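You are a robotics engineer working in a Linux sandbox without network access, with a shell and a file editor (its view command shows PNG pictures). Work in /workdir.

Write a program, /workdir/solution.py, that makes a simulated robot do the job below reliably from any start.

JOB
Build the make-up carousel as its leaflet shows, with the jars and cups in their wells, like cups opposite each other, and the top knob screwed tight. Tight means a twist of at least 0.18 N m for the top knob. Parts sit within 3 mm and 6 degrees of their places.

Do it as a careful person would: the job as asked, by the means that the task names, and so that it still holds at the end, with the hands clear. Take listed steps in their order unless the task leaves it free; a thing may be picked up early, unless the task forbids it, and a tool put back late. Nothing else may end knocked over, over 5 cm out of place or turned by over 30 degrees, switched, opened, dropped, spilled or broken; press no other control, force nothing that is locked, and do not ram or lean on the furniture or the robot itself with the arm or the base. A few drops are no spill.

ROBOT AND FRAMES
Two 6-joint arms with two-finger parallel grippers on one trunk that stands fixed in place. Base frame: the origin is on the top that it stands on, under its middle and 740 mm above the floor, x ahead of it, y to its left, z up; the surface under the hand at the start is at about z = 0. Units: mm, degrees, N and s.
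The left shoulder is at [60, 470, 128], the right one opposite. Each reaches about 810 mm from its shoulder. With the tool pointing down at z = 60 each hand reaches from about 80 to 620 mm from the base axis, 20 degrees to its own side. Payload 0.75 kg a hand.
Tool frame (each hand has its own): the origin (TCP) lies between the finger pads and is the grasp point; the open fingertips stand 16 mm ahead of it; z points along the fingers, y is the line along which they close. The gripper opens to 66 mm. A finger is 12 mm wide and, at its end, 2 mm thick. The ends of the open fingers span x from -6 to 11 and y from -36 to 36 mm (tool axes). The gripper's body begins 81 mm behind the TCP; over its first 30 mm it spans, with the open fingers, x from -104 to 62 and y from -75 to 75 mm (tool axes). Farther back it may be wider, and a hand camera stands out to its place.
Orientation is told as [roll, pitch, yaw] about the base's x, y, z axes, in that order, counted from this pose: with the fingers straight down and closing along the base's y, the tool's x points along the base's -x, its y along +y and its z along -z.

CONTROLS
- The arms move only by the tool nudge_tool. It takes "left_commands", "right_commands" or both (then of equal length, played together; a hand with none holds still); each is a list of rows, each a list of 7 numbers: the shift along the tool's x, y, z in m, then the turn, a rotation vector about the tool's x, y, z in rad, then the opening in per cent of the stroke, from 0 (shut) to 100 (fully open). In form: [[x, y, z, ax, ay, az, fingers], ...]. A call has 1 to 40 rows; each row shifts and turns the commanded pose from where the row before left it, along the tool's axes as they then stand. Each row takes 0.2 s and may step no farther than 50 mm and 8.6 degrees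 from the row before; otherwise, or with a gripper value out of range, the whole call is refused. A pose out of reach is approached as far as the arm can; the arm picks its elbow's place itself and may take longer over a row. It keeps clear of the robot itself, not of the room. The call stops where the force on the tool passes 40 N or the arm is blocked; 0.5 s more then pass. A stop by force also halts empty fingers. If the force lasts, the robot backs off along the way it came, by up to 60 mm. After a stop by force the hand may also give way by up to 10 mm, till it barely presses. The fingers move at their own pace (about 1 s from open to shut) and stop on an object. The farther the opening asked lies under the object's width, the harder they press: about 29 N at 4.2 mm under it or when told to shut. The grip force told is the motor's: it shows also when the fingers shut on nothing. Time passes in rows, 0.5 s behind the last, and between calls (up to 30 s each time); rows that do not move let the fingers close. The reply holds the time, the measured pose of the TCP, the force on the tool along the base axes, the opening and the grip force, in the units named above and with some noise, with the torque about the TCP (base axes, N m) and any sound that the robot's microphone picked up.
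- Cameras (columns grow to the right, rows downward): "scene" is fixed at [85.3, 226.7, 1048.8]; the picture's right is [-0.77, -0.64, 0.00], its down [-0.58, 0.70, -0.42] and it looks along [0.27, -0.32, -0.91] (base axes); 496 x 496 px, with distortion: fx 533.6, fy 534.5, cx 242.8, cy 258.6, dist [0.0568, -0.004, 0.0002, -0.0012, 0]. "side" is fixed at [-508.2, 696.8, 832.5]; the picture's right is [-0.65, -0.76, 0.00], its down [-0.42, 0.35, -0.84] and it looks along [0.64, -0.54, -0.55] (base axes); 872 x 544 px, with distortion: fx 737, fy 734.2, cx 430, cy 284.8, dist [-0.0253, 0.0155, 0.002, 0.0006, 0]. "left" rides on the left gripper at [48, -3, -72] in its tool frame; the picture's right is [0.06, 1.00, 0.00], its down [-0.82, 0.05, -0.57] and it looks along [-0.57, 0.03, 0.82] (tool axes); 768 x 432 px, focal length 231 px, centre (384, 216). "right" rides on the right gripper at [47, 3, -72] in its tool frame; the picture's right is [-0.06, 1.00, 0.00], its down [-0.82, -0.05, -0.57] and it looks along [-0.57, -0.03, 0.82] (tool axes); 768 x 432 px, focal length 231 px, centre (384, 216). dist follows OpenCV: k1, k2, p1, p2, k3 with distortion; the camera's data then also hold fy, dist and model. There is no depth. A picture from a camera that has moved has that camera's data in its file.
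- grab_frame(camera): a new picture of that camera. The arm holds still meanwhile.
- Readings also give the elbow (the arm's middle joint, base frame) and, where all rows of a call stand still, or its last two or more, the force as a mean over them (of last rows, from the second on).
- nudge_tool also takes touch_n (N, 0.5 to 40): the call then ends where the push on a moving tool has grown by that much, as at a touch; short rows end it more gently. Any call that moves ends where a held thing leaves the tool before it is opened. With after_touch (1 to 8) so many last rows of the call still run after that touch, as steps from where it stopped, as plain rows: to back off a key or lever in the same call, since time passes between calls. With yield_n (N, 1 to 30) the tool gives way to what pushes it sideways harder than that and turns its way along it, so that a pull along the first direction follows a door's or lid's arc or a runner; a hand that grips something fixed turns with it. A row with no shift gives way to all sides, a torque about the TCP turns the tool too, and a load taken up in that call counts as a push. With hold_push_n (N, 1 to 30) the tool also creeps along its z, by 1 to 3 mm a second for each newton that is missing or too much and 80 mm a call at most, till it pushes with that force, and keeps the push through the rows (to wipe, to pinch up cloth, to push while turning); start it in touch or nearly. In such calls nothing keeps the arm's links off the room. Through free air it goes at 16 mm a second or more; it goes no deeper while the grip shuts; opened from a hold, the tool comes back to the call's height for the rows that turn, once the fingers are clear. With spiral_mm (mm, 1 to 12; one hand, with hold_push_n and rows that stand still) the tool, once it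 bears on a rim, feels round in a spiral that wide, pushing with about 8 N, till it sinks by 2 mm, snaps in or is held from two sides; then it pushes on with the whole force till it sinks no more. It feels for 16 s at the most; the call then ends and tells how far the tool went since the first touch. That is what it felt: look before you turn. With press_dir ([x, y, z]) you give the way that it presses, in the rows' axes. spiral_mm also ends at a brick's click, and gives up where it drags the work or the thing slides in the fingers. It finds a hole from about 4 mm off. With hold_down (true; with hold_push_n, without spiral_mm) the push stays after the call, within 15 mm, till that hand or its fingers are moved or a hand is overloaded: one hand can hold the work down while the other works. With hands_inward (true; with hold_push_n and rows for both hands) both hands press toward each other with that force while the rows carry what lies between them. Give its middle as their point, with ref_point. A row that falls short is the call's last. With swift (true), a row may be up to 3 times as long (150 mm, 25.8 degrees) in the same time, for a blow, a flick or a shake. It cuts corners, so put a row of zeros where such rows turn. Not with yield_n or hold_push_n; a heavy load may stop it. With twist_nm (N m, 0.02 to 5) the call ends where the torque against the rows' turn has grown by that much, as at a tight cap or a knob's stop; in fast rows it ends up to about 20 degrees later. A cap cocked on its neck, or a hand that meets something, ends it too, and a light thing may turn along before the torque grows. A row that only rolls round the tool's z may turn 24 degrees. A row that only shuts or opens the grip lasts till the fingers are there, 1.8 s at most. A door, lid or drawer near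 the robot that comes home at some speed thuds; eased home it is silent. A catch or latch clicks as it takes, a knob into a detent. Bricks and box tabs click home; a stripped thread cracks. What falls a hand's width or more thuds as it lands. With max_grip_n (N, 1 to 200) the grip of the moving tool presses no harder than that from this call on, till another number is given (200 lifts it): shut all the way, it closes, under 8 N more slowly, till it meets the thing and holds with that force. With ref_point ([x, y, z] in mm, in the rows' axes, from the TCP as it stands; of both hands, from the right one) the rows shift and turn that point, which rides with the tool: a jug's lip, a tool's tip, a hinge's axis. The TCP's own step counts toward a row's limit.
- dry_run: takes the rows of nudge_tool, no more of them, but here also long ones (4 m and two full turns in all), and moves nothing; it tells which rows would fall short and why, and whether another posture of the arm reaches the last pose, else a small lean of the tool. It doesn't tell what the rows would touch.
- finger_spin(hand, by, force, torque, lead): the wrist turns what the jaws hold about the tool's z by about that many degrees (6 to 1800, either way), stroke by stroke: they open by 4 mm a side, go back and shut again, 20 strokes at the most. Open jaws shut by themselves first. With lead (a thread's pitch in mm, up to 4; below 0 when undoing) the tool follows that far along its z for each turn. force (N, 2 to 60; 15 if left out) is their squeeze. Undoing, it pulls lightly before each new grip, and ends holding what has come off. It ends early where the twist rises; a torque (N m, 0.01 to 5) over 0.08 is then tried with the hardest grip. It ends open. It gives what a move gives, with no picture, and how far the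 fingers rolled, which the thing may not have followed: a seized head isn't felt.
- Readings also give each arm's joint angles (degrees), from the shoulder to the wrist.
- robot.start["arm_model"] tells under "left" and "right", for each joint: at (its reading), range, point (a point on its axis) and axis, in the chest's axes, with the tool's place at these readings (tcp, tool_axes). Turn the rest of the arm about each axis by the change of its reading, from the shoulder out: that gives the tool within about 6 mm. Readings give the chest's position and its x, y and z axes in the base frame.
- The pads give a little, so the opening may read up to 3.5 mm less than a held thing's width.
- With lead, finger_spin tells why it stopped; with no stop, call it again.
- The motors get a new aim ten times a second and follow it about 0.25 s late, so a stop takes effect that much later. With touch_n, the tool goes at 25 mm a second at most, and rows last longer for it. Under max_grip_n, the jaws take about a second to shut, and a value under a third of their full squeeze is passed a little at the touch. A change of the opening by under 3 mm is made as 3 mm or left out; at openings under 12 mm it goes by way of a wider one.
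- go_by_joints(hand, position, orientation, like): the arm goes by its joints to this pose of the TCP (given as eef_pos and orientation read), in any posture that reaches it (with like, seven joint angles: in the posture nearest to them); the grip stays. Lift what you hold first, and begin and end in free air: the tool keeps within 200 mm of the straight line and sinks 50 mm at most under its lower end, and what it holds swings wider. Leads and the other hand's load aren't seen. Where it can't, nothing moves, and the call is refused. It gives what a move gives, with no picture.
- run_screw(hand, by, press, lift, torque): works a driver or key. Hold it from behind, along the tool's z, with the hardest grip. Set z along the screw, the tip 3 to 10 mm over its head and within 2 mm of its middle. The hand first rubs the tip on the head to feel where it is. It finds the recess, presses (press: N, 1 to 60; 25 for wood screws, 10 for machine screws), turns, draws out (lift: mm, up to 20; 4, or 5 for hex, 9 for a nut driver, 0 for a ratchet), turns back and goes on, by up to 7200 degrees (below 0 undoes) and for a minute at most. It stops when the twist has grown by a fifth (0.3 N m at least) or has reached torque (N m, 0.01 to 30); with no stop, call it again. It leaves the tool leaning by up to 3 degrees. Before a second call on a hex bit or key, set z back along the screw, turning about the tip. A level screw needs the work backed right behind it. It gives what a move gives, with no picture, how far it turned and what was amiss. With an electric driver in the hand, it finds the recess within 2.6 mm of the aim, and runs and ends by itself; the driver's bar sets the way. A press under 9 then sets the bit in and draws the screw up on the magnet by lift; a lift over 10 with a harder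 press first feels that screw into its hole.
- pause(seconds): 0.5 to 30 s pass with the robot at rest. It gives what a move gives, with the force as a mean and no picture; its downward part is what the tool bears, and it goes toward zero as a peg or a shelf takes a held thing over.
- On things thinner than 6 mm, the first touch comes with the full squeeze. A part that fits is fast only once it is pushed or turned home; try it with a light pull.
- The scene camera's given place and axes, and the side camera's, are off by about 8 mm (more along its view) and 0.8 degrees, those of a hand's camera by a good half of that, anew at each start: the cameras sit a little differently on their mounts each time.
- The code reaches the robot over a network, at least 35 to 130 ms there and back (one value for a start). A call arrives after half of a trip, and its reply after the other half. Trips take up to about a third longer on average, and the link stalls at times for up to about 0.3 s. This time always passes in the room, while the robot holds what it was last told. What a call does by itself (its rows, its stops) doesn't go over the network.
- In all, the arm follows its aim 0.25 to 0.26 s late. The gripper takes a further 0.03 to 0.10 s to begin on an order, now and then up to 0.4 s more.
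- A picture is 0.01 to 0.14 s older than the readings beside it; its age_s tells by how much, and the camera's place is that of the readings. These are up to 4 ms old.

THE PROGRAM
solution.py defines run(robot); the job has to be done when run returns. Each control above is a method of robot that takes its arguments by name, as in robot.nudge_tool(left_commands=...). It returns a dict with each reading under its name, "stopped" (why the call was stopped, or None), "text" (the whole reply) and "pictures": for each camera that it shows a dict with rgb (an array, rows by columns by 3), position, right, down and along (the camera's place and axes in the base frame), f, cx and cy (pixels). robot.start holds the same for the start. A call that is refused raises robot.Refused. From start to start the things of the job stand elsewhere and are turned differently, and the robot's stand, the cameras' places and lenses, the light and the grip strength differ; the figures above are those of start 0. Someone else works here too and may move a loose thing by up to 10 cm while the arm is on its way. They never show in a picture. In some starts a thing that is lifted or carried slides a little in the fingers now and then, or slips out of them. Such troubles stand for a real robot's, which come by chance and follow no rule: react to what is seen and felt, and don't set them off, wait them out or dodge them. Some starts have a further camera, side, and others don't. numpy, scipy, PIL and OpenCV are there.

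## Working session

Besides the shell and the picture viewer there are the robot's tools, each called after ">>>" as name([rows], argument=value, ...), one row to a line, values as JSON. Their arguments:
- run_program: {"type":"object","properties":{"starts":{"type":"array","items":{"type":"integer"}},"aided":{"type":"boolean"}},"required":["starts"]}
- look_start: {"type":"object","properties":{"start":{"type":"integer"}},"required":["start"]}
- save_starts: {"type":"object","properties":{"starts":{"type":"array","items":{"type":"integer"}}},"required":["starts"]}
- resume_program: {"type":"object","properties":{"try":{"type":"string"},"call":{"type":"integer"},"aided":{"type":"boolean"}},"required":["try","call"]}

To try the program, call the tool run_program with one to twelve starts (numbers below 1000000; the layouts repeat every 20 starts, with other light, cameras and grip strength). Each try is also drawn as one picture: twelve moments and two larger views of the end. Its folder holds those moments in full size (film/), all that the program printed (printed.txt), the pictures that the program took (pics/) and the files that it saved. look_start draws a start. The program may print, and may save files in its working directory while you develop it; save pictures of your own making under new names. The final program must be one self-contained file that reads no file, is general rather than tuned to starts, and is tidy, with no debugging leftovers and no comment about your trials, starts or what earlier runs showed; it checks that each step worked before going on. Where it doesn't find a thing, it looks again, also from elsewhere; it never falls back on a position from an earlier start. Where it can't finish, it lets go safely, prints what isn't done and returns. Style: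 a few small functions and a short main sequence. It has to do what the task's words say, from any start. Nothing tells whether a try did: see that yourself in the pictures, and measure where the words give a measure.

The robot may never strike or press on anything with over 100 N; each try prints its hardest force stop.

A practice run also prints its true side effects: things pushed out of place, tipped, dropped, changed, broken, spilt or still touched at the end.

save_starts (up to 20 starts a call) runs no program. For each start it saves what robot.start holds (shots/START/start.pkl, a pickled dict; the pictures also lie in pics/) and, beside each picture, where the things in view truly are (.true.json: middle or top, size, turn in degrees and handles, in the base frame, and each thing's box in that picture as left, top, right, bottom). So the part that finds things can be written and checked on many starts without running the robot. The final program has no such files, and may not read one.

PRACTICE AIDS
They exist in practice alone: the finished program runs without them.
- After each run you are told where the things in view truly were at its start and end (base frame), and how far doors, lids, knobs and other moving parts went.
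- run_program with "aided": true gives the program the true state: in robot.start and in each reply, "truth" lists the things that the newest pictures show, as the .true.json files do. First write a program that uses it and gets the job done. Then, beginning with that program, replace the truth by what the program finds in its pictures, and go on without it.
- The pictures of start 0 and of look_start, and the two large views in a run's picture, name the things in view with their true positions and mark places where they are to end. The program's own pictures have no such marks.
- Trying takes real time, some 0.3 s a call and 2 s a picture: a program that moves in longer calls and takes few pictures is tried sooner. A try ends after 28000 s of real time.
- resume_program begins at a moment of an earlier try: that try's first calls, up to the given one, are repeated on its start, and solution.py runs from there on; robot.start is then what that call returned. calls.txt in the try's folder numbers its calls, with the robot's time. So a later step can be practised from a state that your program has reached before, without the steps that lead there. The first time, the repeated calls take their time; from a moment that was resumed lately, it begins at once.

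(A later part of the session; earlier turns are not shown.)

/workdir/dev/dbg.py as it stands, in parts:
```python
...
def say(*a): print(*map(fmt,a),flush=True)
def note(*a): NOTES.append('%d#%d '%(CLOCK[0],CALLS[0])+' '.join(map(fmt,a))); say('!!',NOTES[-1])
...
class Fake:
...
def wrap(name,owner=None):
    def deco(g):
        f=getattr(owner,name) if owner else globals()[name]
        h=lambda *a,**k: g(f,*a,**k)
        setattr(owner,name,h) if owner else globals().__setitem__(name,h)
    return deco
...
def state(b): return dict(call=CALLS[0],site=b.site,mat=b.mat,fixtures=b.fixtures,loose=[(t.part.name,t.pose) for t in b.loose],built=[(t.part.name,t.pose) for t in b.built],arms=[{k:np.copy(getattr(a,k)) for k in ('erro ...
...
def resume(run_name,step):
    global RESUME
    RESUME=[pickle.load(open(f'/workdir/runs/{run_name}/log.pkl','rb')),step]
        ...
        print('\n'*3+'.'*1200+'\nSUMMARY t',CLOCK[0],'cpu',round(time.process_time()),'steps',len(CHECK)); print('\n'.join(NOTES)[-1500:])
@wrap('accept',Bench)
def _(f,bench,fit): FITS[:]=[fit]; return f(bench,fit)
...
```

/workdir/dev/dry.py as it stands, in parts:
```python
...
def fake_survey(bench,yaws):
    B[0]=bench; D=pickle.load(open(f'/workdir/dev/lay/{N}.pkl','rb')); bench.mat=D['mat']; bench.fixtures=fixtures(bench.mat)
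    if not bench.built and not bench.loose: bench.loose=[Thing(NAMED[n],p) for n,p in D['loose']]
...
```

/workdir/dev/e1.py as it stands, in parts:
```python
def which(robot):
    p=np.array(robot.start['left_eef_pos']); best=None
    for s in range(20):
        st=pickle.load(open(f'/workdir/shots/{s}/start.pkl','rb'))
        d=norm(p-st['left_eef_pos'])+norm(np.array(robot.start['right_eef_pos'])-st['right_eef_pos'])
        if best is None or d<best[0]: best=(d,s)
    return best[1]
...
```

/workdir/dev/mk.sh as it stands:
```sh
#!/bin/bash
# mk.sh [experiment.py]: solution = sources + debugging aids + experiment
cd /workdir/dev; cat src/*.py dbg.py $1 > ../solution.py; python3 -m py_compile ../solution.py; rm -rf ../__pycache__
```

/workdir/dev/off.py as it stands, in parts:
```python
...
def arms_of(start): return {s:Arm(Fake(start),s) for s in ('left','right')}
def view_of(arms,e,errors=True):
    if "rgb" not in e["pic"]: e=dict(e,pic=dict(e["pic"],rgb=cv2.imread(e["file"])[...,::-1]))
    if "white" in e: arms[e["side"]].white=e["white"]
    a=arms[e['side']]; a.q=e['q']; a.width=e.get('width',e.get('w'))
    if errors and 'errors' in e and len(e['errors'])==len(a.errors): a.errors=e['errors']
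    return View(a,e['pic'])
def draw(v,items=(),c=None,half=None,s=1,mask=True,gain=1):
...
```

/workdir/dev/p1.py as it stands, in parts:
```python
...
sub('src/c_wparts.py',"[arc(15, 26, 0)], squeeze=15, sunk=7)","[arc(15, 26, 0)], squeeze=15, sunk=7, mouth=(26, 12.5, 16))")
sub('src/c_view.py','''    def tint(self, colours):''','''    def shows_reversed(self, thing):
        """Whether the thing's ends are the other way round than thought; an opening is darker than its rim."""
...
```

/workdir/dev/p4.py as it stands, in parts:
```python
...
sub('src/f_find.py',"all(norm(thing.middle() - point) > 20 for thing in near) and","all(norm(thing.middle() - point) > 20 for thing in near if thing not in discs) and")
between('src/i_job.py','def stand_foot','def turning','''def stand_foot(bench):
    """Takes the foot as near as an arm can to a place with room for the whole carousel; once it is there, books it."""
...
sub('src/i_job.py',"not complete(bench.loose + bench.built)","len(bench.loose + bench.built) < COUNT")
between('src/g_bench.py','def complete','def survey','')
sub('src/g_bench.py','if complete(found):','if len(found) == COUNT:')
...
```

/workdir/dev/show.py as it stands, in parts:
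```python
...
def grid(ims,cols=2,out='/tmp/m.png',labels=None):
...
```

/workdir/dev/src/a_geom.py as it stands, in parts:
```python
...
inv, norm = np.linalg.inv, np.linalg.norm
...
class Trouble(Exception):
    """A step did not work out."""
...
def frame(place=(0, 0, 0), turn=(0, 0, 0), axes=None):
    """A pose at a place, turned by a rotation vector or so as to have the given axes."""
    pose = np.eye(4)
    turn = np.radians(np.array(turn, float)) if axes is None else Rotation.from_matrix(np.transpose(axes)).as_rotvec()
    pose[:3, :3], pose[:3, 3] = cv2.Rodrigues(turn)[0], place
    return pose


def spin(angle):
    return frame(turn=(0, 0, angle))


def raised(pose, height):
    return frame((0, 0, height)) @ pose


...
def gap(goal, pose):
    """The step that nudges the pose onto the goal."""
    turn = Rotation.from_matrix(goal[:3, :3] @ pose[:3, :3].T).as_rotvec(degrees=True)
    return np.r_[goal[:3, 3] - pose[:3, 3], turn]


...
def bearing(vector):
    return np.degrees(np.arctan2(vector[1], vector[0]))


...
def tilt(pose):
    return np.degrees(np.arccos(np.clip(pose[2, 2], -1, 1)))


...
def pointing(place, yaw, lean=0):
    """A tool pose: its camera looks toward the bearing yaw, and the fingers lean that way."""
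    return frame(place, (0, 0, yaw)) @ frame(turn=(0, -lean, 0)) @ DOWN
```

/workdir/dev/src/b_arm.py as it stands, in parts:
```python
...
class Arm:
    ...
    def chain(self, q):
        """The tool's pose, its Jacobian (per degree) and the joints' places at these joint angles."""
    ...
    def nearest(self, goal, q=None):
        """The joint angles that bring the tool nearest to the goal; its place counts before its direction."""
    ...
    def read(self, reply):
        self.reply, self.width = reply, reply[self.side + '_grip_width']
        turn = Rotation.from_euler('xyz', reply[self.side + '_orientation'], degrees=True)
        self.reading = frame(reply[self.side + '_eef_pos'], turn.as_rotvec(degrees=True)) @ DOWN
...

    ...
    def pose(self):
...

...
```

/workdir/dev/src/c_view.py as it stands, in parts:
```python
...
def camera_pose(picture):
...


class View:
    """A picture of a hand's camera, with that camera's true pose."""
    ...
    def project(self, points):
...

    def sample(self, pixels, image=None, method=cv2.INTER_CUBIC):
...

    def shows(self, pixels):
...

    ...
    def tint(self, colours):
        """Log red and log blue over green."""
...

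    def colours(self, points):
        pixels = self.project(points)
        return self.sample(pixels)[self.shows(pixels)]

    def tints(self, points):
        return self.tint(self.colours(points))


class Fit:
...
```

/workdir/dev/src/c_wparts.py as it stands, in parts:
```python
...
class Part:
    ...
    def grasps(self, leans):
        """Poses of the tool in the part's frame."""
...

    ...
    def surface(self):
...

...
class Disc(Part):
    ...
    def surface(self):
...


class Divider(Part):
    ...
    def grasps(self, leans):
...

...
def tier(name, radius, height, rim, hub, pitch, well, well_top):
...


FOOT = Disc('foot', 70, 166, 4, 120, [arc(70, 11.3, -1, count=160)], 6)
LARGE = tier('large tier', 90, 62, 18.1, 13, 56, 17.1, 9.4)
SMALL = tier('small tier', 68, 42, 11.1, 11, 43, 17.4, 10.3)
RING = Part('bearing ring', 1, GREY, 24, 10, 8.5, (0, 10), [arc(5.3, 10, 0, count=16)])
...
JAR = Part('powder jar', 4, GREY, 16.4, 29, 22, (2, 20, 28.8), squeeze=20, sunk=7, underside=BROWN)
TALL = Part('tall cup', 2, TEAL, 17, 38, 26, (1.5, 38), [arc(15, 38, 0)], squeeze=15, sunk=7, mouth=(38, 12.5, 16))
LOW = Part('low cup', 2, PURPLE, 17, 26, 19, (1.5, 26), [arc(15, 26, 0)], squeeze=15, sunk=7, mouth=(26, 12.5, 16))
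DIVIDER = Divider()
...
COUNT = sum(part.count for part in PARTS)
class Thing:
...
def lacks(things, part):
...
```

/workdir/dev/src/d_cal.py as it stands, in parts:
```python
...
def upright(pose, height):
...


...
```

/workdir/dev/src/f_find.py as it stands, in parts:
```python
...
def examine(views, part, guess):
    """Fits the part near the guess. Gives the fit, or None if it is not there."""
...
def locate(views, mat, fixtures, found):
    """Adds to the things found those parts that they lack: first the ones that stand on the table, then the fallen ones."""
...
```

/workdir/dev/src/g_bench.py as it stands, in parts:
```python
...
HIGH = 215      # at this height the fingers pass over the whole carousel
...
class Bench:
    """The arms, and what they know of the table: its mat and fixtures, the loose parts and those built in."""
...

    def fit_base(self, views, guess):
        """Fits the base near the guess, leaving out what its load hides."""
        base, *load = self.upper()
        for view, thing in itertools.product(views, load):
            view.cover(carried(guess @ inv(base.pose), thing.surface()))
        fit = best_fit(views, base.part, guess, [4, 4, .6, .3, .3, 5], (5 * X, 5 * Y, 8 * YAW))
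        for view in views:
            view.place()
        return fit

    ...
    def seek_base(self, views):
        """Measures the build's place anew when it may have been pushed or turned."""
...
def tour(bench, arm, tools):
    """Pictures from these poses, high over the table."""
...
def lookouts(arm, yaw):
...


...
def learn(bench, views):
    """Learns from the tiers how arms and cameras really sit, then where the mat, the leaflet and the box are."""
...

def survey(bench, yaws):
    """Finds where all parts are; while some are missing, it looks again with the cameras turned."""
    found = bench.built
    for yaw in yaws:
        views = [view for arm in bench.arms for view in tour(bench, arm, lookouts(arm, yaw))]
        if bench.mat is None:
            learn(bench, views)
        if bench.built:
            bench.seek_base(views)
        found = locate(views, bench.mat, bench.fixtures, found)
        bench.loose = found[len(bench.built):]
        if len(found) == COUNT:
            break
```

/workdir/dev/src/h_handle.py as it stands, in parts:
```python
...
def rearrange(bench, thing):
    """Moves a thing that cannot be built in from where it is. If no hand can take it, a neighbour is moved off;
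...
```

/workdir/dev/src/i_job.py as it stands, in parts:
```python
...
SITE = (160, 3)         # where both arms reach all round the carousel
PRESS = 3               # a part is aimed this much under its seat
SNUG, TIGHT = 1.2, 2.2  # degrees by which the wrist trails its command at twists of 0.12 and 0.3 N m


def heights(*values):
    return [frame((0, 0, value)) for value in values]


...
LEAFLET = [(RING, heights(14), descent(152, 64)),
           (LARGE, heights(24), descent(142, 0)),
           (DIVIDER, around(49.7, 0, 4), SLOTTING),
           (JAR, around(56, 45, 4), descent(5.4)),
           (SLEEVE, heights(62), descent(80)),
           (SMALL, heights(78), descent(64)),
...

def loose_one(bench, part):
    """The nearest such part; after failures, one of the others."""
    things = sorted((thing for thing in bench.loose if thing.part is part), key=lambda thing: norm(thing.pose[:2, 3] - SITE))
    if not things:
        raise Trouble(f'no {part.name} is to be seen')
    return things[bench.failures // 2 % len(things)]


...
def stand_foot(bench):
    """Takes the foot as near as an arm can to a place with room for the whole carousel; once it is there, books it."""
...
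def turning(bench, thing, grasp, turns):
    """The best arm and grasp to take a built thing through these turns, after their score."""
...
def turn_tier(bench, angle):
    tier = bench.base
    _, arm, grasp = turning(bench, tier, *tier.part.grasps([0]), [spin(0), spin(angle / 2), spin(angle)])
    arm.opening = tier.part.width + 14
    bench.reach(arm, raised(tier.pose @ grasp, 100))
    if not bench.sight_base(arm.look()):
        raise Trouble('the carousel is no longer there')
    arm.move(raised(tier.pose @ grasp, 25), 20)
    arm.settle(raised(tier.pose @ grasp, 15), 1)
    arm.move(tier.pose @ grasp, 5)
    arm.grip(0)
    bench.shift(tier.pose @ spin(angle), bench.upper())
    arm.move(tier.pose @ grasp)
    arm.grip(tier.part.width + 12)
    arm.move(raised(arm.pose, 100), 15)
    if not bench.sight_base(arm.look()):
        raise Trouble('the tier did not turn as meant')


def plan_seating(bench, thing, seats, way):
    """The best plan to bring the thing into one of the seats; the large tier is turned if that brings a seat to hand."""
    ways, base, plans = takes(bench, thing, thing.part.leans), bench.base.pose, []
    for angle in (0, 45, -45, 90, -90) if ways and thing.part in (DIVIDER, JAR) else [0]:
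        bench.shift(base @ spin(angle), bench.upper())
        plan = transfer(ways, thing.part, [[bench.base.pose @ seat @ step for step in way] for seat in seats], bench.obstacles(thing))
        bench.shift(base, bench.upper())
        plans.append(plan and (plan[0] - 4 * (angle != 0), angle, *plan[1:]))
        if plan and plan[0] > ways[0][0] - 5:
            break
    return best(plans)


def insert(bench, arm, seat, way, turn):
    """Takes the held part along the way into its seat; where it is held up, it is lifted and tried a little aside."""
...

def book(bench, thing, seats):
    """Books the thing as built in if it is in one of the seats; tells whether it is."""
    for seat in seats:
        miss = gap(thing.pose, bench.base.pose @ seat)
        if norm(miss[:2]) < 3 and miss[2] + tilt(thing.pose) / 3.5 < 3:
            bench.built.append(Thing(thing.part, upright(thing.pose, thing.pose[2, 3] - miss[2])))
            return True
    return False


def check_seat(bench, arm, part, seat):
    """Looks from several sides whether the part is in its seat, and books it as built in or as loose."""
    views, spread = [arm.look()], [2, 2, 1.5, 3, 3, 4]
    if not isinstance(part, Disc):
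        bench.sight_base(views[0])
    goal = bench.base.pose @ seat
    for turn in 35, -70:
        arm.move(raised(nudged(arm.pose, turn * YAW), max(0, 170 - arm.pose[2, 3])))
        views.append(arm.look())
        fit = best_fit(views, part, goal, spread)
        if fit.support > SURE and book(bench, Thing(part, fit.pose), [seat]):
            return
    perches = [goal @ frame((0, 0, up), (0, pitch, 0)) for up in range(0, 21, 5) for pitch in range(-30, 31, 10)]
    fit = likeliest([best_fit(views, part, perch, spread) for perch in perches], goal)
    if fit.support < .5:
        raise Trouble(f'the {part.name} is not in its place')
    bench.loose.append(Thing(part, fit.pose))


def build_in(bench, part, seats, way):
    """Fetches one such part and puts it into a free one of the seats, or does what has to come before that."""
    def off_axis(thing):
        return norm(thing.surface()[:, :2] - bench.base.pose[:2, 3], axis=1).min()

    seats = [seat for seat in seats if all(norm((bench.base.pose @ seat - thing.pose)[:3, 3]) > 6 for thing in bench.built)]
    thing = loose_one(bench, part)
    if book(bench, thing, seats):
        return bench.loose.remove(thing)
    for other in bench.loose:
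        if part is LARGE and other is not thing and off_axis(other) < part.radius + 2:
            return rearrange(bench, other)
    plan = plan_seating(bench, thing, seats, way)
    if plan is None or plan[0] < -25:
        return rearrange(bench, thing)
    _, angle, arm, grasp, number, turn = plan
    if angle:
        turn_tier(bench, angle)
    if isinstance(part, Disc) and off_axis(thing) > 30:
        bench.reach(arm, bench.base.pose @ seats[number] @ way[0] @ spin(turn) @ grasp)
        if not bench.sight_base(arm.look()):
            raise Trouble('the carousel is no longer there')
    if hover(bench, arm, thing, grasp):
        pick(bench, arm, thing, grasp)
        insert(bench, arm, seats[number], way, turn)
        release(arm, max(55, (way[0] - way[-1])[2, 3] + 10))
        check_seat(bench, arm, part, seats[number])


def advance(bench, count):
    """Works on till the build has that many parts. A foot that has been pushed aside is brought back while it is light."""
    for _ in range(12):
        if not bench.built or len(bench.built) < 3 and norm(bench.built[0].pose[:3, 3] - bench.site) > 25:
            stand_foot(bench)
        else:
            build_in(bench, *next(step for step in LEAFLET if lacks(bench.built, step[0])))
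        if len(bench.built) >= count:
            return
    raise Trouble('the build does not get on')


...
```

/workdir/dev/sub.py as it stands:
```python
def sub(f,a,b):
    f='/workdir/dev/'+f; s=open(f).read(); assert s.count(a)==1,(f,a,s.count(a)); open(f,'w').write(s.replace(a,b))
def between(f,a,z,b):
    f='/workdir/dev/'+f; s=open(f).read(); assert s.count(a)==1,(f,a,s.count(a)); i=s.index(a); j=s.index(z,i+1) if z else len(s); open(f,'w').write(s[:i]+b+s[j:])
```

```bash
cd /workdir/dev; cat > /tmp/ed.py <<'E'
import sys; sys.path.insert(0,'/workdir/dev')
from sub import *
sub('src/c_view.py','''    def colours(self, points):
        pixels = self.project(points)
        return self.sample(pixels)[self.shows(pixels)]

    def tints(self, points):
        return self.tint(self.colours(points))
''','''    def tints(self, points):
        pixels = self.project(points)
        return self.tint(self.sample(pixels)[self.shows(pixels)])
''')
# the leaflet's table moves up to the parts
s=open('src/i_job.py').read()
a=s.index('def heights(*values):'); z=s.index('def loose_one(')
table=s[a:z]; s=s[:a]+s[z:]
s=s.replace("PRESS = 3               # a part is aimed this much under its seat\n","")
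open('src/i_job.py','w').write(s)
open('src/c_xleaflet.py','w').write('''

# ---------------------------------------------------------------- the leaflet

PRESS = 3       # a part is aimed this much under its seat


'''+table.rstrip('\n')+'''
SEATS = {part: seats for part, seats, _ in LEAFLET}
LOADS = {FOOT: (), LARGE: (DIVIDER, JAR), SMALL: (TALL, LOW)}
''')
between('src/i_job.py','def book(bench, thing, seats):','def check_seat(','')
sub('src/i_job.py','book(bench, Thing(part, fit.pose), [seat])','bench.book(fit, [seat])')
sub('src/g_bench.py','''    def fit_base(self, views, guess):''','''    def off_axis(self, thing):
        return norm(thing.surface()[:, :2] - self.base.pose[:2, 3], axis=1).min()

    def loaded(self):
        return not any(lacks(self.built, part) for part in LOADS[self.base.part])

    def vacant(self, part):
        return [seat for seat in SEATS[part] if all(norm((self.base.pose @ seat - thing.pose)[:3, 3]) > 6 for thing in self.built)]

    def book(self, thing, seats):
        """Books the thing as built in if it is in one of the seats; tells whether it is."""
        for seat in seats:
            miss = gap(thing.pose, self.base.pose @ seat)
            if norm(miss[:2]) < 3 and miss[2] + tilt(thing.pose) / 3.5 < 3:
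                self.built.append(Thing(thing.part, upright(thing.pose, thing.pose[2, 3] - miss[2])))
                return True
        return False

    def fit_base(self, views, guess):''')
between('src/g_bench.py','def survey(bench, yaws):',None,'''def overhead(bench):
    """Pictures of the build from four sides; after a failure the other arm takes them."""
    arm, axis = bench.arms[bench.failures % 2], bench.base.pose[:3, 3]
    yaws = bearing(axis - arm.pivots[0]) + np.array([-135, -45, 45, 135])
    return tour(bench, arm, [pointing((*axis[:2], HIGH), yaw) @ frame((40, 0, 0)) for yaw in yaws])


def recount(bench, views):
    """Books anew what is in the base's seats: it may have turned unseen, or have lost some of its load."""
    def misfit(pose):
        """How far the jars or cups are from wells; they hide the wells, and so tell best how the base is turned."""
        return sum(min(6, *(norm((pose @ seat - fit.pose)[:3, 3]) for seat in SEATS[fit.part])) for fit in fits if fit.part is not DIVIDER)

    bench.seek_base(views)
    base, load = bench.base, LOADS[bench.base.part]
    fits = [examine(views, part, base.pose @ spin(turn) @ SEATS[part][0]) for part in load for turn in range(0, 360, 6)]
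    fits = sorted(filter(None, fits), key=lambda fit: -fit.support)
    base.pose = min((base.pose @ spin(turn) for turn in sorted(range(-90, 90), key=abs)), key=misfit)
    bench.built = [thing for thing in bench.built if thing.part not in load]
    for fit in fits:
        bench.book(fit, bench.vacant(fit.part))


def survey(bench, yaws):
    """Finds where all parts are; while some are missing, it looks again with the cameras turned."""
    loose = []
    for yaw in yaws:
        views = [view for arm in bench.arms for view in tour(bench, arm, lookouts(arm, yaw))]
        if bench.mat is None:
            learn(bench, views)
        if bench.built:
            bench.seek_base(views)
            if yaw == yaws[0] and not bench.loaded():
                views += overhead(bench)
                recount(bench, views[-4:])
        bench.loose = loose = locate(views, bench.mat, bench.fixtures, bench.built + loose)[len(bench.built):]
        if len(bench.built + loose) == COUNT:
            break
''')
sub('src/i_job.py','''    _, arm, grasp = turning(bench, tier, *tier.part.grasps([0]), [spin(0), spin(angle / 2), spin(angle)])
''','''    high = raised(*tier.part.grasps([0]), 4)        # the palm stays off the post
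    _, arm, grasp = turning(bench, tier, high, [spin(0), spin(angle / 2), spin(angle)])
''')
sub('src/i_job.py','''    for angle in (0, 45, -45, 90, -90) if ways and thing.part in (DIVIDER, JAR) else [0]:
''','''    for angle in (0, 45, -45, 90, -90) if ways and thing.part in LOADS[LARGE] and bench.off_axis(thing) > LARGE.radius else [0]:
''')
between('src/i_job.py','def build_in(bench, part, seats, way):','    plan = plan_seating(bench, thing, seats, way)','''def build_in(bench, part, way):
    """Fetches one such part and puts it into a vacant seat, or does what has to come before that."""
    thing, seats, base = loose_one(bench, part), bench.vacant(part), bench.base.part
    if bench.book(thing, seats):
        return bench.loose.remove(thing)
    for other in bench.loose:
        if other is not thing and bench.off_axis(other) < max(base.radius, part.radius) + 2:
            return rearrange(bench, other)
    if LOADS[base] and part not in LOADS[base] and bench.off_axis(thing) > base.radius:
        recount(bench, overhead(bench))
        if not bench.loaded():
            raise Trouble(f'the {base.name} has lost some of its load')
''')
sub('src/i_job.py','isinstance(part, Disc) and off_axis(thing) > 30','isinstance(part, Disc) and bench.off_axis(thing) > 30')
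between('src/i_job.py','    for _ in range(12):\n        if not bench.built or',"    raise Trouble('the build does not get on')",'''    for _ in range(14):
        if len(bench.built) >= count:
            return
        if not bench.built or len(bench.built) < 3 and norm(bench.built[0].pose[:3, 3] - bench.site) > 25:
            stand_foot(bench)
        else:
            build_in(bench, *next((part, way) for part, _, way in LEAFLET if lacks(bench.built, part)))
''')
E
python3 /tmp/ed.py; cat src/c_xleaflet.py; cat e40.py e41.py; cat dry.py | head -60; cat ../runs/043_start145/pics/$(ls ../runs/043_start145/pics | grep json | sed -n 8p); sed -n 420,432p ../runs/043_start145/calls.txt | cut -c1-200
```

```text
# ---------------------------------------------------------------- the leaflet

PRESS = 3       # a part is aimed this much under its seat


def heights(*values):
    return [frame((0, 0, value)) for value in values]


def around(radius, first, count):
    return [spin(first + 360 / count * i) @ frame((radius, 0, 4)) for i in range(count)]


def descent(entry, end=-PRESS):
    """The way onto the post or into a well that begins this high over the seat."""
    return heights(entry + 5, max(entry - 11, end), end)


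# A divider goes in outer end first; the ring slides the last of its way, as the post meets the hand; the knob gets a first turn.
SLOTTING = [frame((0, 0, up), (0, pitch, 0)) for up, pitch in ((29, 14), (17, 14), (11, 9), (4, 3), (-PRESS, 0))]
STROKE = [spin(0), spin(-85), spin(-170)]
# The parts in their order, their seats on the uppermost disc so far, and the way into a seat.
LEAFLET = [(RING, heights(14), descent(152, 64)),
           (LARGE, heights(24), descent(142, 0)),
           (DIVIDER, around(49.7, 0, 4), SLOTTING),
           (JAR, around(56, 45, 4), descent(5.4)),
           (SLEEVE, heights(62), descent(80)),
           (SMALL, heights(78), descent(64)),
           (TALL, around(43, 45, 2), descent(6.3)),
           (LOW, around(43, 135, 2), descent(6.3)),
           (COLLAR, heights(42), descent(22)),
           (KNOB, heights(58), heights(11) + [raised(turn, -PRESS) for turn in STROKE])]
SEATS = {part: seats for part, seats, _ in LEAFLET}
LOADS = {FOOT: (), LARGE: (DIVIDER, JAR), SMALL: (TALL, LOW)}
resume('037_start113',19)
resume('039_start4',6)
S_=RESUME[0]['check'][6]; B_=S_['built'][2][1]; C_=B_@spin(-90)@inv(B_)
S_['built'][2:]=[(n,C_@p) for n,p in S_['built'][2:]]; S_['loose']=[x for x in S_['loose'] if x[0]!='divider']; S_['call']=385
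@wrap('persist')
def _(f,bench,step,*a):
    if len(CHECK)<8: f(bench,step,*a)
"""kinematic dry run of the whole job with the things of a real survey"""
import sys,os,off
from off import *
G=off.__dict__
class Sure:
    def __init__(s,views,part,guess,*a): s.view,s.part,s.pose,s.guess,s.support,s.seen=views[0],part,guess,guess,1,1; FITS[:]=[s]; ALL.append(s); del ALL[:-40]
G['Fit']=Sure; G['best_fit']=lambda v,p,g,*a: Sure(v,p,g)
View.shows_reversed=lambda v,t: False
Arm.grips=lambda a,p=None: True
B=[None]; WORST={}
def fake_survey(bench,yaws):
    B[0]=bench; D=pickle.load(open(f'/workdir/dev/lay/{N}.pkl','rb')); bench.mat=D['mat']; bench.fixtures=fixtures(bench.mat)
    if not bench.built and not bench.loose: bench.loose=[Thing(NAMED[n],p) for n,p in D['loose']]
G['survey']=fake_survey
def fake_stroke(arm,tool,press):
    arm.move(tool); k=B[0].built[-1]; k.pose=raised(k.pose,-3); return 2.3*((k.pose-B[0].base.pose)[2,3]<53)
G['stroke']=fake_stroke
_grip=Arm.grip
def grip(a,o,*k):
    _grip(a,o,*k)
Arm.grip=grip
_put=Kinematic.put
def put(s,k,T):
    _put(s,k,T); b=B[0]
    if b:
        a=b.arms[k=='right']; tool=a.chain(s.q[k]+(s.q[k]-a.slack(s.q[k])[0]))[0]
        near=[t for t in b.loose+b.built if norm((t.pose@frame((0,0,t.part.grip))-tool)[:3,3])<30 and not a.part]
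        c=clearance(tool,a.part.width if a.part else a.opening,b.obstacles(near[0] if near else None))
        if c<WORST.get(TAG[0],(2,))[0] and norm(tool[:2,3]-SITE)>25: WORST[TAG[0]]=(round(c,1),tool[:3,3].round())
Kinematic.put=put
G['told']=lambda w:None
_say=say
G['say']=lambda *a: _say(*a) if a[0].strip() in VERB else None
VERB=sys.argv[1].split(',')
os.chdir('/tmp')
for N in map(int,sys.argv[2:]):
    LOG.clear(); NOTES.clear(); CHECK.clear(); WORST.clear(); B[0]=None; r=Kinematic(N); t=time.time(); print('== layout',N)
    import io,contextlib
    o=io.StringIO()
    with contextlib.redirect_stdout(o): G['run'](r)
    print(o.getvalue().replace('.'*1200,'').replace('\n\n','')); print('dry',round(time.time()-t),'s',WORST)
{"position": [234.3, 108.2, 285.2], "right": [-0.0594, 0.9983, -0.0051], "down": [0.8166, 0.0516, 0.575], "along": [0.5742, 0.03, -0.8181], "f": 231.4, "cx": 384.0, "cy": 216.0, "age_s": 0.054}420 909.9 s nudge_tool
421 910.7 s go_by_joints
422 912.3 s nudge_tool
423 912.4 s grab_frame
424 914.7 s nudge_tool
425 916.7 s nudge_tool
426 919.0 s nudge_tool
427 921.0 s nudge_tool
428 927.2 s nudge_tool
429 929.3 s nudge_tool
430 932.1 s nudge_tool
431 932.4 s grab_frame
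432 938.1 s nudge_tool
```

>>> save_starts(starts=[145,146])

```text
shots/145: start.pkl, pics/000_scene.true.json, pics/000_right.true.json, pics/000_left.true.json, pics/000_side.true.json
shots/146: start.pkl, pics/000_scene.true.json, pics/000_right.true.json, pics/000_left.true.json, pics/000_side.true.json
```

```bash
cd /workdir/dev; python3 - <<'E'
from sub import *
sub('src/i_job.py','max(base.radius, part.radius) + 2','max(base.radius - 10, part.radius + 2)')
sub('dbg.py',"@wrap('accept',Bench)","""@wrap('overhead')
def _(f,bench):
    t=TAG[0]; TAG[0]='overhead'; r=f(bench); TAG[0]=t; r[0].entry['state']=state(bench); return r
EXAMINED=[]
@wrap('examine')
def _(f,*a):
    r=f(*a)
    if r: EXAMINED.append(r)
    return r
@wrap('recount')
def _(f,bench,views):
    EXAMINED.clear(); n=len(bench.built); p=bench.base.pose; t=time.process_time(); f(bench,views); kept=[]
    for r in sorted(EXAMINED,key=lambda r:-r.support):
        if all(norm((r.pose-k.pose)[:2,3])>15 for k in kept): kept.append(r)
    def show(r):
        m=min((gap(r.pose,bench.base.pose@s) for s in SEATS[r.part]),key=lambda m:norm(m[:2])); return '%s %.2f %.1f/%.1f/%.0f'%(r.part.name[:3],r.support,norm(m[:2]),m[2],tilt(r.pose))
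    say(' recount',n,'->',len(bench.built),gap(bench.base.pose,p)[[0,1,5]],'cpu %.0f'%(time.process_time()-t),' | '.join(map(show,kept)))
    if n!=len(bench.built): note('recount',n,'->',len(bench.built))
@wrap('accept',Bench)""")
E
cat > recon.py <<'E'
"""recon.py run start call: rebuilds the program's state of a clean run from its pictures"""
import sys,off,os
from off import *
G=off.__dict__
run,n,call=sys.argv[1],int(sys.argv[2]),int(sys.argv[3]); d=f'/workdir/runs/{run}/'
start=pickle.load(open(f'/workdir/shots/{n}/start.pkl','rb')); b=Bench(Fake(start)); A={a.side:a for a in b.arms}
C=[int(l.split()[0]) for l in open(d+'calls.txt') if 'grab_frame' in l]
P=sorted([p for p in glob.glob(d+'pics/*.png') if not os.path.basename(p).startswith('000')],key=lambda p:int(os.path.basename(p).split('_')[0]))
def view(i):
    pic=json.load(open(P[i][:-4]+'.json')); pic['rgb']=cv2.imread(P[i])[...,::-1]; a=A['left' if 'left' in P[i] else 'right']
    e=a.errors; a.errors=0*e; lim=a.limits; a.limits=lim+[[-20],[20]]; T=camera_pose(pic)@inv(a.mount); a.q=a.nearest(T); miss=norm(gap(T,a.chain(a.q)[0])); a.errors=e; a.limits=lim; a.width=66
    if miss>.3: print('ik',i,miss)
    return View(a,pic)
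V=[view(i) for i in range(14)]; it=iter([range(14,20),range(20,26)])
G['tour']=lambda *a:[view(i) for i in next(it)]
learn(b,V); print([a.errors for a in b.arms])
b.site=np.array([*SITE,0.]); b.built=[Thing(FOOT,frame(b.site)),Thing(RING,raised(frame(b.site),14)),Thing(LARGE,raised(frame(b.site),24))]
i=max(i for i,c in enumerate(C) if c<=call); b.seek_base([view(i)]); print(C[i],b.base.pose[:3,3],bearing(b.base.pose[:,0]))
S=state(b); S['call']=call; os.makedirs(f'/workdir/runs/recon{n}',exist_ok=True); pickle.dump(dict(start=start,check=[S]*20,log=[]),open(f'/workdir/runs/recon{n}/log.pkl','wb'))
E
python3 recon.py 043_start145 145 428; python3 recon.py 043_start146 146 254
```

```text
calibrated 22 0.40
calibrated 30 0.54
[array([-0. , -0.2,  0.2,  1.6, -0.2,  0.8, -1.1,  0.7, -0.1, -0.1, -0. ,  0. ,  1.7, -2.3, 10.7,  0.4, -0. , -0.1]), array([-1.1, -0.2, -0.7,  2.2,  4.2,  2.4,  1.1, -0.7, -2.2,  0.4,  0.5, -0. ,  2.1,  6.5,  3.9,  0.3, -0.3, -0.2])]
423 [150.2   2.6  24. ] 41.494751117223906
calibrated 25 0.35
calibrated 30 0.41
[array([ 0.8, -0.2, -0.1, -1.8, -1.3, -2.4, -1.3, -0.8, -0.1,  0.1,  0.2, -0. , -2.4,  2.9, 13.2, -0. ,  0.2,  0.2]), array([-0.5, -0.1, -0.1,  0.9,  0.3,  2.8,  1.3,  0.8, -1.2,  0.1,  0. , -0. ,  3.2, -1.9, -1.4,  0.2, -0. ,  0. ])]
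254 [161.4   6.   24. ] 18.92419745203248
```

```bash
cd /workdir/dev; cat > e50.py <<'E'
resume('recon145',10)
@wrap('let_go')
def _(f,bench):
    for a in bench.arms:
        if CALLS[0]<433 and a.width<30: a.opening=0
    f(bench)
@wrap('persist')
def _(f,bench,step,*a):
    if len(CHECK)<12: f(bench,step,*a)
E
./mk.sh e50.py; python3 -m pyflakes ../solution.py 2>/dev/null | grep -v "redefinition of unused '_'" | head; python3 -c "import ast;ast.parse(open('/workdir/solution.py').read())"
```

```text
(no output)
```

>>> resume_program(try="043_start145", call=428)

```text
start 145: the program ran to its end; ended at 2297 s after 575 calls; force stops 0; side effects: none; picture: runs/048_start145/film.png
truly, at the start (base frame, mm): carousel foot middle [425.0, -93.0, 91.0], turned 158.0 degrees; bearing ring middle [170.0, 192.0, 5.0], turned 73.0 degrees; spacer sleeve middle [473.0, 285.0, 16.0], turned -26.0 degrees; collar middle [272.0, -23.0, 13.0], turned -90.0 degrees; large tier middle [425.0, 140.0, 39.0], turned -90.0 degrees; small tier middle [440.0, -285.0, 29.0], turned -90.0 degrees; divider middle [365.0, -435.0, 31.0], turned -90.0 degrees; powder jar middle [280.0, 45.0, 23.0], turned -90.0 degrees; tall cup middle [290.0, -215.0, 27.0], turned -90.0 degrees; divider middle [410.0, -435.0, 31.0], turned -90.0 degrees; powder jar middle [280.0, 110.0, 23.0], turned -90.0 degrees; low cup middle [299.0, -84.0, 21.0], turned -116.0 degrees; divider middle [455.0, -435.0, 31.0], turned -90.0 degrees; powder jar middle [280.0, 175.0, 23.0], turned -90.0 degrees; tall cup middle [164.0, -383.0, 19.0], turned -68.0 degrees; divider middle [500.0, -435.0, 31.0], turned -90.0 degrees
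truly, at the end (base frame, mm): carousel foot middle [158.0, 3.0, 83.0], turned 110.0 degrees; spacer sleeve middle [473.0, 285.0, 16.0], turned -26.0 degrees; collar middle [347.0, 4.0, 13.0], turned -131.0 degrees; large tier middle [158.0, 4.0, 55.0], turned -135.0 degrees; small tier middle [440.0, -285.0, 29.0], turned -90.0 degrees; divider middle [193.0, -32.0, 48.0], turned 135.0 degrees; powder jar middle [101.0, 3.0, 43.0], turned -137.0 degrees; tall cup middle [290.0, -215.0, 27.0], turned -90.0 degrees; divider middle [193.0, 38.0, 48.0], turned -135.0 degrees; powder jar middle [160.0, -48.0, 47.0], turned -73.0 degrees; low cup middle [294.0, -115.0, 21.0], turned -116.0 degrees; divider middle [123.0, 38.0, 48.0], turned -45.0 degrees; powder jar middle [214.0, 4.0, 43.0], turned 66.0 degrees; tall cup middle [164.0, -383.0, 19.0], turned -68.0 degrees; divider middle [124.0, -31.0, 48.0], turned 46.0 degrees; powder jar middle [158.0, 59.0, 43.0], turned 154.0 degrees
....................................................................................................................................................................................................................................................................................................................................................................................................................................................................................................................................................................................................................................................................................................................................................................................................................................................................................................................................................................................................
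SUMMARY t 2297.0 cpu 678 steps 11
owder jar [-1.1 -0.1 3.2 -1.4 -0.7 -0.0] 0.66
1271#576 rearrange powder jar [77.3 538.5 0.0] 0.00
1271#576 untangle powder jar
1271#576 push: no hand could take the powder jar as it lay
1374#627 survey 18 lacks
1374#627 rearrange powder jar [95.5 8.7 6.0] 0.62
1374#627 untangle powder jar
1374#627 push: no hand could take the powder jar as it lay
1510#682 survey 18 lacks
1510#682 rearrange powder jar [213.7 -6.8 6.6] 15.98
1573#701 rearrange powder jar [213.7 -6.8 6.6] 15.98
1629#723 rearrange powder jar [213.7 -6.8 6.6] 15.98
1629#723 untangle powder jar
1629#723 push: no hand could take the powder jar as it lay
1727#773 survey 18 lacks
1727#773 rearrange powder jar [155.9 52.1 1.3] 11.32
1727#773 untangle powder jar
1727#773 push: no hand could take the powder jar as it lay
1861#828 survey 18 lacks
1861#828 rearrange powder jar [137.2 -52.1 42.1] 74.39
1915#841 pick powder jar: the right arm was stopped: stopped in row 7 (right hand): the held thing left the tool; the commanded pose is 
2008#892 survey 18 lacks
2008#892 rearrange powder jar [113.1 473.5 0.0] 0.00
2008#892 untangle powder jar
2008#892 push: no hand could take the powder jar as it lay
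2137#947 survey 18 lacks
2137#947 rearrange powder jar [77.1 540.0 0.0] 0.00
2137#947 untangle powder jar
2137#947 push: no hand could take the powder jar as it lay
2253#997 survey 18 lacks
2253#997 rearrange powder jar [105.0 477.0 0.0] 0.00
2253#997 untangle powder jar
2253#997 push: no hand could take the powder jar as it lay
```

```bash
cd /workdir; grep -v "^   \|^\.\.\.\." runs/048_start145/printed.txt | cut -c1-330 | head -90
```

```text
STEP 10 call 430 t 928.90
 recount 3 -> 8 [0.7 -0.7 -90.0] cpu 11 pow 0.87 1.2/-2.1/1 | div 0.82 1.5/-2.2/1 | div 0.80 0.5/-1.4/0 | div 0.77 0.7/-0.7/1 | div 0.77 2.1/-2.0/0
!! 1028#485 recount 3 -> 8
survey 18 pictures [238.5 -502.5] [517.5 334.5] sma(430,-286,8) tal(281,-215,8) tal(153,-381,0) low(291,-84,8) low(259,-455,8) jar(198,267,0) jar(77,538,0) kno(308,-280,8) sle(468,281,8) col(266,-24,8) jar(318,16,38/179)
!! 1028#485 survey 18 lacks
 plan powder jar None None cpu 0.01
!! 1028#485 rearrange powder jar [318.6 16.2 37.7] 179.07
 pick powder jar left [318.6 16.2 37.7] tilt 179.07 lean 135.00 yaw 19.34 t 1028.80
 set down [367.7 73.7 24.1]
 plan powder jar None None cpu 0.01
!! 1093#504 rearrange powder jar [369.5 71.4 24.8] 90.24
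 pick powder jar left [369.5 71.4 24.8] tilt 90.24 lean 45.00 yaw -133.86 t 1093.50
 set down [297.0 111.0 8.0]
 plan powder jar -6.25 0 cpu 6.70
 pick powder jar left [295.7 112.1 3.5] tilt 0.00 lean 12.00 yaw -60.00 t 1152.90
 insert [208.9 -1.5 28.0] yaw -4.06
!! 1183#539 held powder jar [-1.1 -0.1 3.2 -1.4 -0.7 -0.0] 0.66
 plan powder jar -7.35 0 cpu 3.37
 pick powder jar left [198.4 267.2 0.0] tilt 0.00 lean 24.00 yaw -60.05 t 1197.70
 insert [156.0 59.1 28.0] yaw 85.77
 plan powder jar None None cpu 0.12
!! 1271#576 rearrange powder jar [77.3 538.5 0.0] 0.00
!! 1271#576 untangle powder jar
!! 1271#576 push: no hand could take the powder jar as it lay
Trouble: no hand could take the powder jar as it lay.
 recount 10 -> 10 [0.4 1.2 0.2] cpu 7 pow 0.81 1.1/-0.6/1 | div 0.76 1.6/-0.9/0 | div 0.76 0.8/-0.7/0 | div 0.75 0.2/-1.4/1 | pow 0.73 0.2/-1.6/1 | div 0.73 1.0/-0.5/0 | pow 0.71 0.9/-1.3/0
survey 18 pictures [238.5 -502.5] [517.5 334.5] sma(430,-286,8) tal(281,-215,8) tal(153,-380,0) low(259,-455,8) low(293,-85,0) kno(309,-279,8) sle(468,281,8) col(265,-22,8) jar(95,8,6)
!! 1374#627 survey 18 lacks
 plan powder jar None None cpu 0.22
!! 1374#627 rearrange powder jar [95.5 8.7 6.0] 0.62
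!! 1374#627 untangle powder jar
!! 1374#627 push: no hand could take the powder jar as it lay
Trouble: no hand could take the powder jar as it lay.
 recount 10 -> 10 [-0.0 -0.8 0.5] cpu 11 pow 0.89 0.9/-1.9/1 | pow 0.87 1.0/-2.2/0 | pow 0.86 0.2/-2.2/0 | div 0.82 2.0/-1.4/1 | div 0.81 0.4/-2.0/0 | div 0.81 0.5/-1.2/1 | div 0.78 0.7/-1.6/0
survey 18 pictures [238.5 -502.5] [517.5 334.5] sma(430,-286,8) tal(281,-215,8) tal(154,-380,0) low(259,-454,8) low(291,-84,8) kno(308,-279,8) sle(469,282,8) col(266,-24,8) jar(213,-6,7/15)
!! 1510#682 survey 18 lacks
 plan powder jar None None cpu 0.21
!! 1510#682 rearrange powder jar [213.7 -6.8 6.6] 15.98
 pick collar left [266.7 -24.9 8.0] tilt 0.00 lean 0.00 yaw -20.00 t 1510.90
 set down [342.0 3.0 8.0]
 plan powder jar None None cpu 0.19
!! 1573#701 rearrange powder jar [213.7 -6.8 6.6] 15.98
 pick low cup right [291.4 -84.1 8.0] tilt 0.00 lean 0.00 yaw 60.05 t 1573.70
 set down [288.0 -114.0 8.0]
 plan powder jar None None cpu 0.21
!! 1629#723 rearrange powder jar [213.7 -6.8 6.6] 15.98
!! 1629#723 untangle powder jar
!! 1629#723 push: no hand could take the powder jar as it lay
Trouble: no hand could take the powder jar as it lay.
 recount 10 -> 10 [-0.2 0.9 -0.1] cpu 7 div 0.79 1.5/-0.5/0 | pow 0.78 0.8/-0.8/1 | div 0.76 0.9/-1.1/1 | pow 0.75 0.5/-1.7/1 | pow 0.74 1.3/-1.3/0 | div 0.74 0.6/-0.7/1 | div 0.68 0.9/-0.9/0
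survey 18 pictures [238.5 -502.5] [517.5 334.5] sma(430,-286,8) tal(281,-215,8) tal(154,-380,0) low(286,-114,8) low(259,-454,8) kno(308,-279,8) sle(469,281,8) col(340,3,8) jar(155,52,1/11)
!! 1727#773 survey 18 lacks
 plan powder jar None None cpu 0.18
!! 1727#773 rearrange powder jar [155.9 52.1 1.3] 11.32
!! 1727#773 untangle powder jar
!! 1727#773 push: no hand could take the powder jar as it lay
Trouble: no hand could take the powder jar as it lay.
 recount 10 -> 10 [0.6 -0.7 0.4] cpu 11 pow 0.87 0.9/-1.9/1 | pow 0.87 0.8/-2.0/0 | pow 0.86 1.5/-1.8/1 | div 0.80 0.7/-1.1/0 | div 0.80 0.9/-1.5/0 | div 0.78 1.5/-1.2/1 | div 0.77 1.9/-1.2/0
survey 18 pictures [238.5 -502.5] [517.5 334.5] sma(431,-286,8) tal(281,-216,8) tal(155,-383,0) low(287,-116,8) low(260,-456,8) kno(309,-280,8) sle(468,281,8) col(340,2,8) jar(137,-52,42/74)
!! 1861#828 survey 18 lacks
 plan powder jar None None cpu 0.02
!! 1861#828 rearrange powder jar [137.2 -52.1 42.1] 74.39
 pick powder jar right [137.2 -52.1 42.1] tilt 74.39 lean 45.00 yaw -7.47 t 1861.50
!! 1915#841 pick powder jar: the right arm was stopped: stopped in row 7 (right hand): the held thing left the tool; the commanded pose is 
Trouble: the right arm was stopped: stopped in row 7 (right hand): the held thing left the tool; the commanded pose is now the measured one.
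 recount 10 -> 10 [0.5 1.5 -85.3] cpu 9 pow 0.87 1.1/-0.5/1 | div 0.76 0.5/-1.2/1 | div 0.75 0.8/-0.7/1 | div 0.74 1.7/-0.9/1 | div 0.74 0.3/-0.6/0 | pow 0.73 1.1/-1.4/0 | pow 0.70 0.4/-1.8/0
survey 18 pictures [238.5 -502.5] [517.5 334.5] sma(431,-287,8) tal(282,-216,8) tal(154,-381,0) low(287,-115,8) low(260,-456,8) jar(113,473,0) kno(309,-280,8) sle(468,281,8) col(340,1,8)
!! 2008#892 survey 18 lacks
 plan powder jar None None cpu 0.18
!! 2008#892 rearrange powder jar [113.1 473.5 0.0] 0.00
!! 2008#892 untangle powder jar
!! 2008#892 push: no hand could take the powder jar as it lay
Trouble: no hand could take the powder jar as it lay.
 recount 10 -> 10 [0.4 -0.3 -0.1] cpu 13 pow 0.88 1.2/-1.9/1 | pow 0.87 0.8/-1.6/0 | pow 0.85 0.2/-2.1/0 | div 0.82 1.0/-1.0/1 | div 0.81 0.6/-1.6/0 | div 0.78 1.2/-1.1/0 | div 0.74 0.2/-1.1/0
survey 18 pictures [238.5 -502.5] [517.5 334.5] sma(430,-286,8) tal(281,-215,8) tal(153,-382,0) low(259,-456,8) low(286,-116,8) jar(77,540,0) kno(309,-280,8) sle(469,281,8) col(341,2,8)
!! 2137#947 survey 18 lacks
 plan powder jar None None cpu 0.13
!! 2137#947 rearrange powder jar [77.1 540.0 0.0] 0.00
!! 2137#947 untangle powder jar
!! 2137#947 push: no hand could take the powder jar as it lay
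Trouble: no hand could take the powder jar as it lay.
 recount 10 -> 10 [0.4 1.5 -90.5] cpu 9 pow 0.82 1.1/-0.8/1 | div 0.77 0.8/-0.7/0 | pow 0.76 0.4/-1.9/0 | div 0.75 1.0/-1.4/1 | div 0.74 1.1/-1.4/0 | pow 0.73 1.3/-1.1/0 | div 0.72 0.6/-0.6/0
survey 18 pictures [238.5 -502.5] [517.5 334.5] sma(430,-286,8) tal(281,-215,8) tal(153,-380,0) low(287,-115,8) low(259,-456,8) jar(104,476,0) kno(309,-279,8) sle(468,281,8) col(340,2,8)
!! 2253#997 survey 18 lacks
 plan powder jar None None cpu 0.18
!! 2253#997 rearrange powder jar [105.0 477.0 0.0] 0.00
!! 2253#997 untangle powder jar
!! 2253#997 push: no hand could take the powder jar as it lay
Trouble: no hand could take the powder jar as it lay.
Not done: small tier, tall cup, low cup, powder jar, top knob, spacer sleeve, collar, tightening the knob.
```

```bash
cd /workdir/dev; cat > ov.py <<'E'
"""ov.py run [which...]: overhead views"""
import sys
from t40 import *
D=load(sys.argv[1]); A=arms_of(D['start']); E=[e for e in D['log'] if e['kind']=='pic' and e['tag']=='overhead']
G4=[E[i:i+4] for i in range(0,len(E),4)]; print(len(G4),[g[0]['call'] for g in G4])
ims=[]
for k in map(int,sys.argv[2:]):
    for e in G4[k]: ims.append(draw(view_of(A,e),c=(384,150),half=(125,110),s=1.6,mask=False))
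grid(ims,4)
E
python3 ov.py 048_start145 0 1 4
```

```text
8 [479, 621, 676, 767, 822, 886, 941, 991]
```

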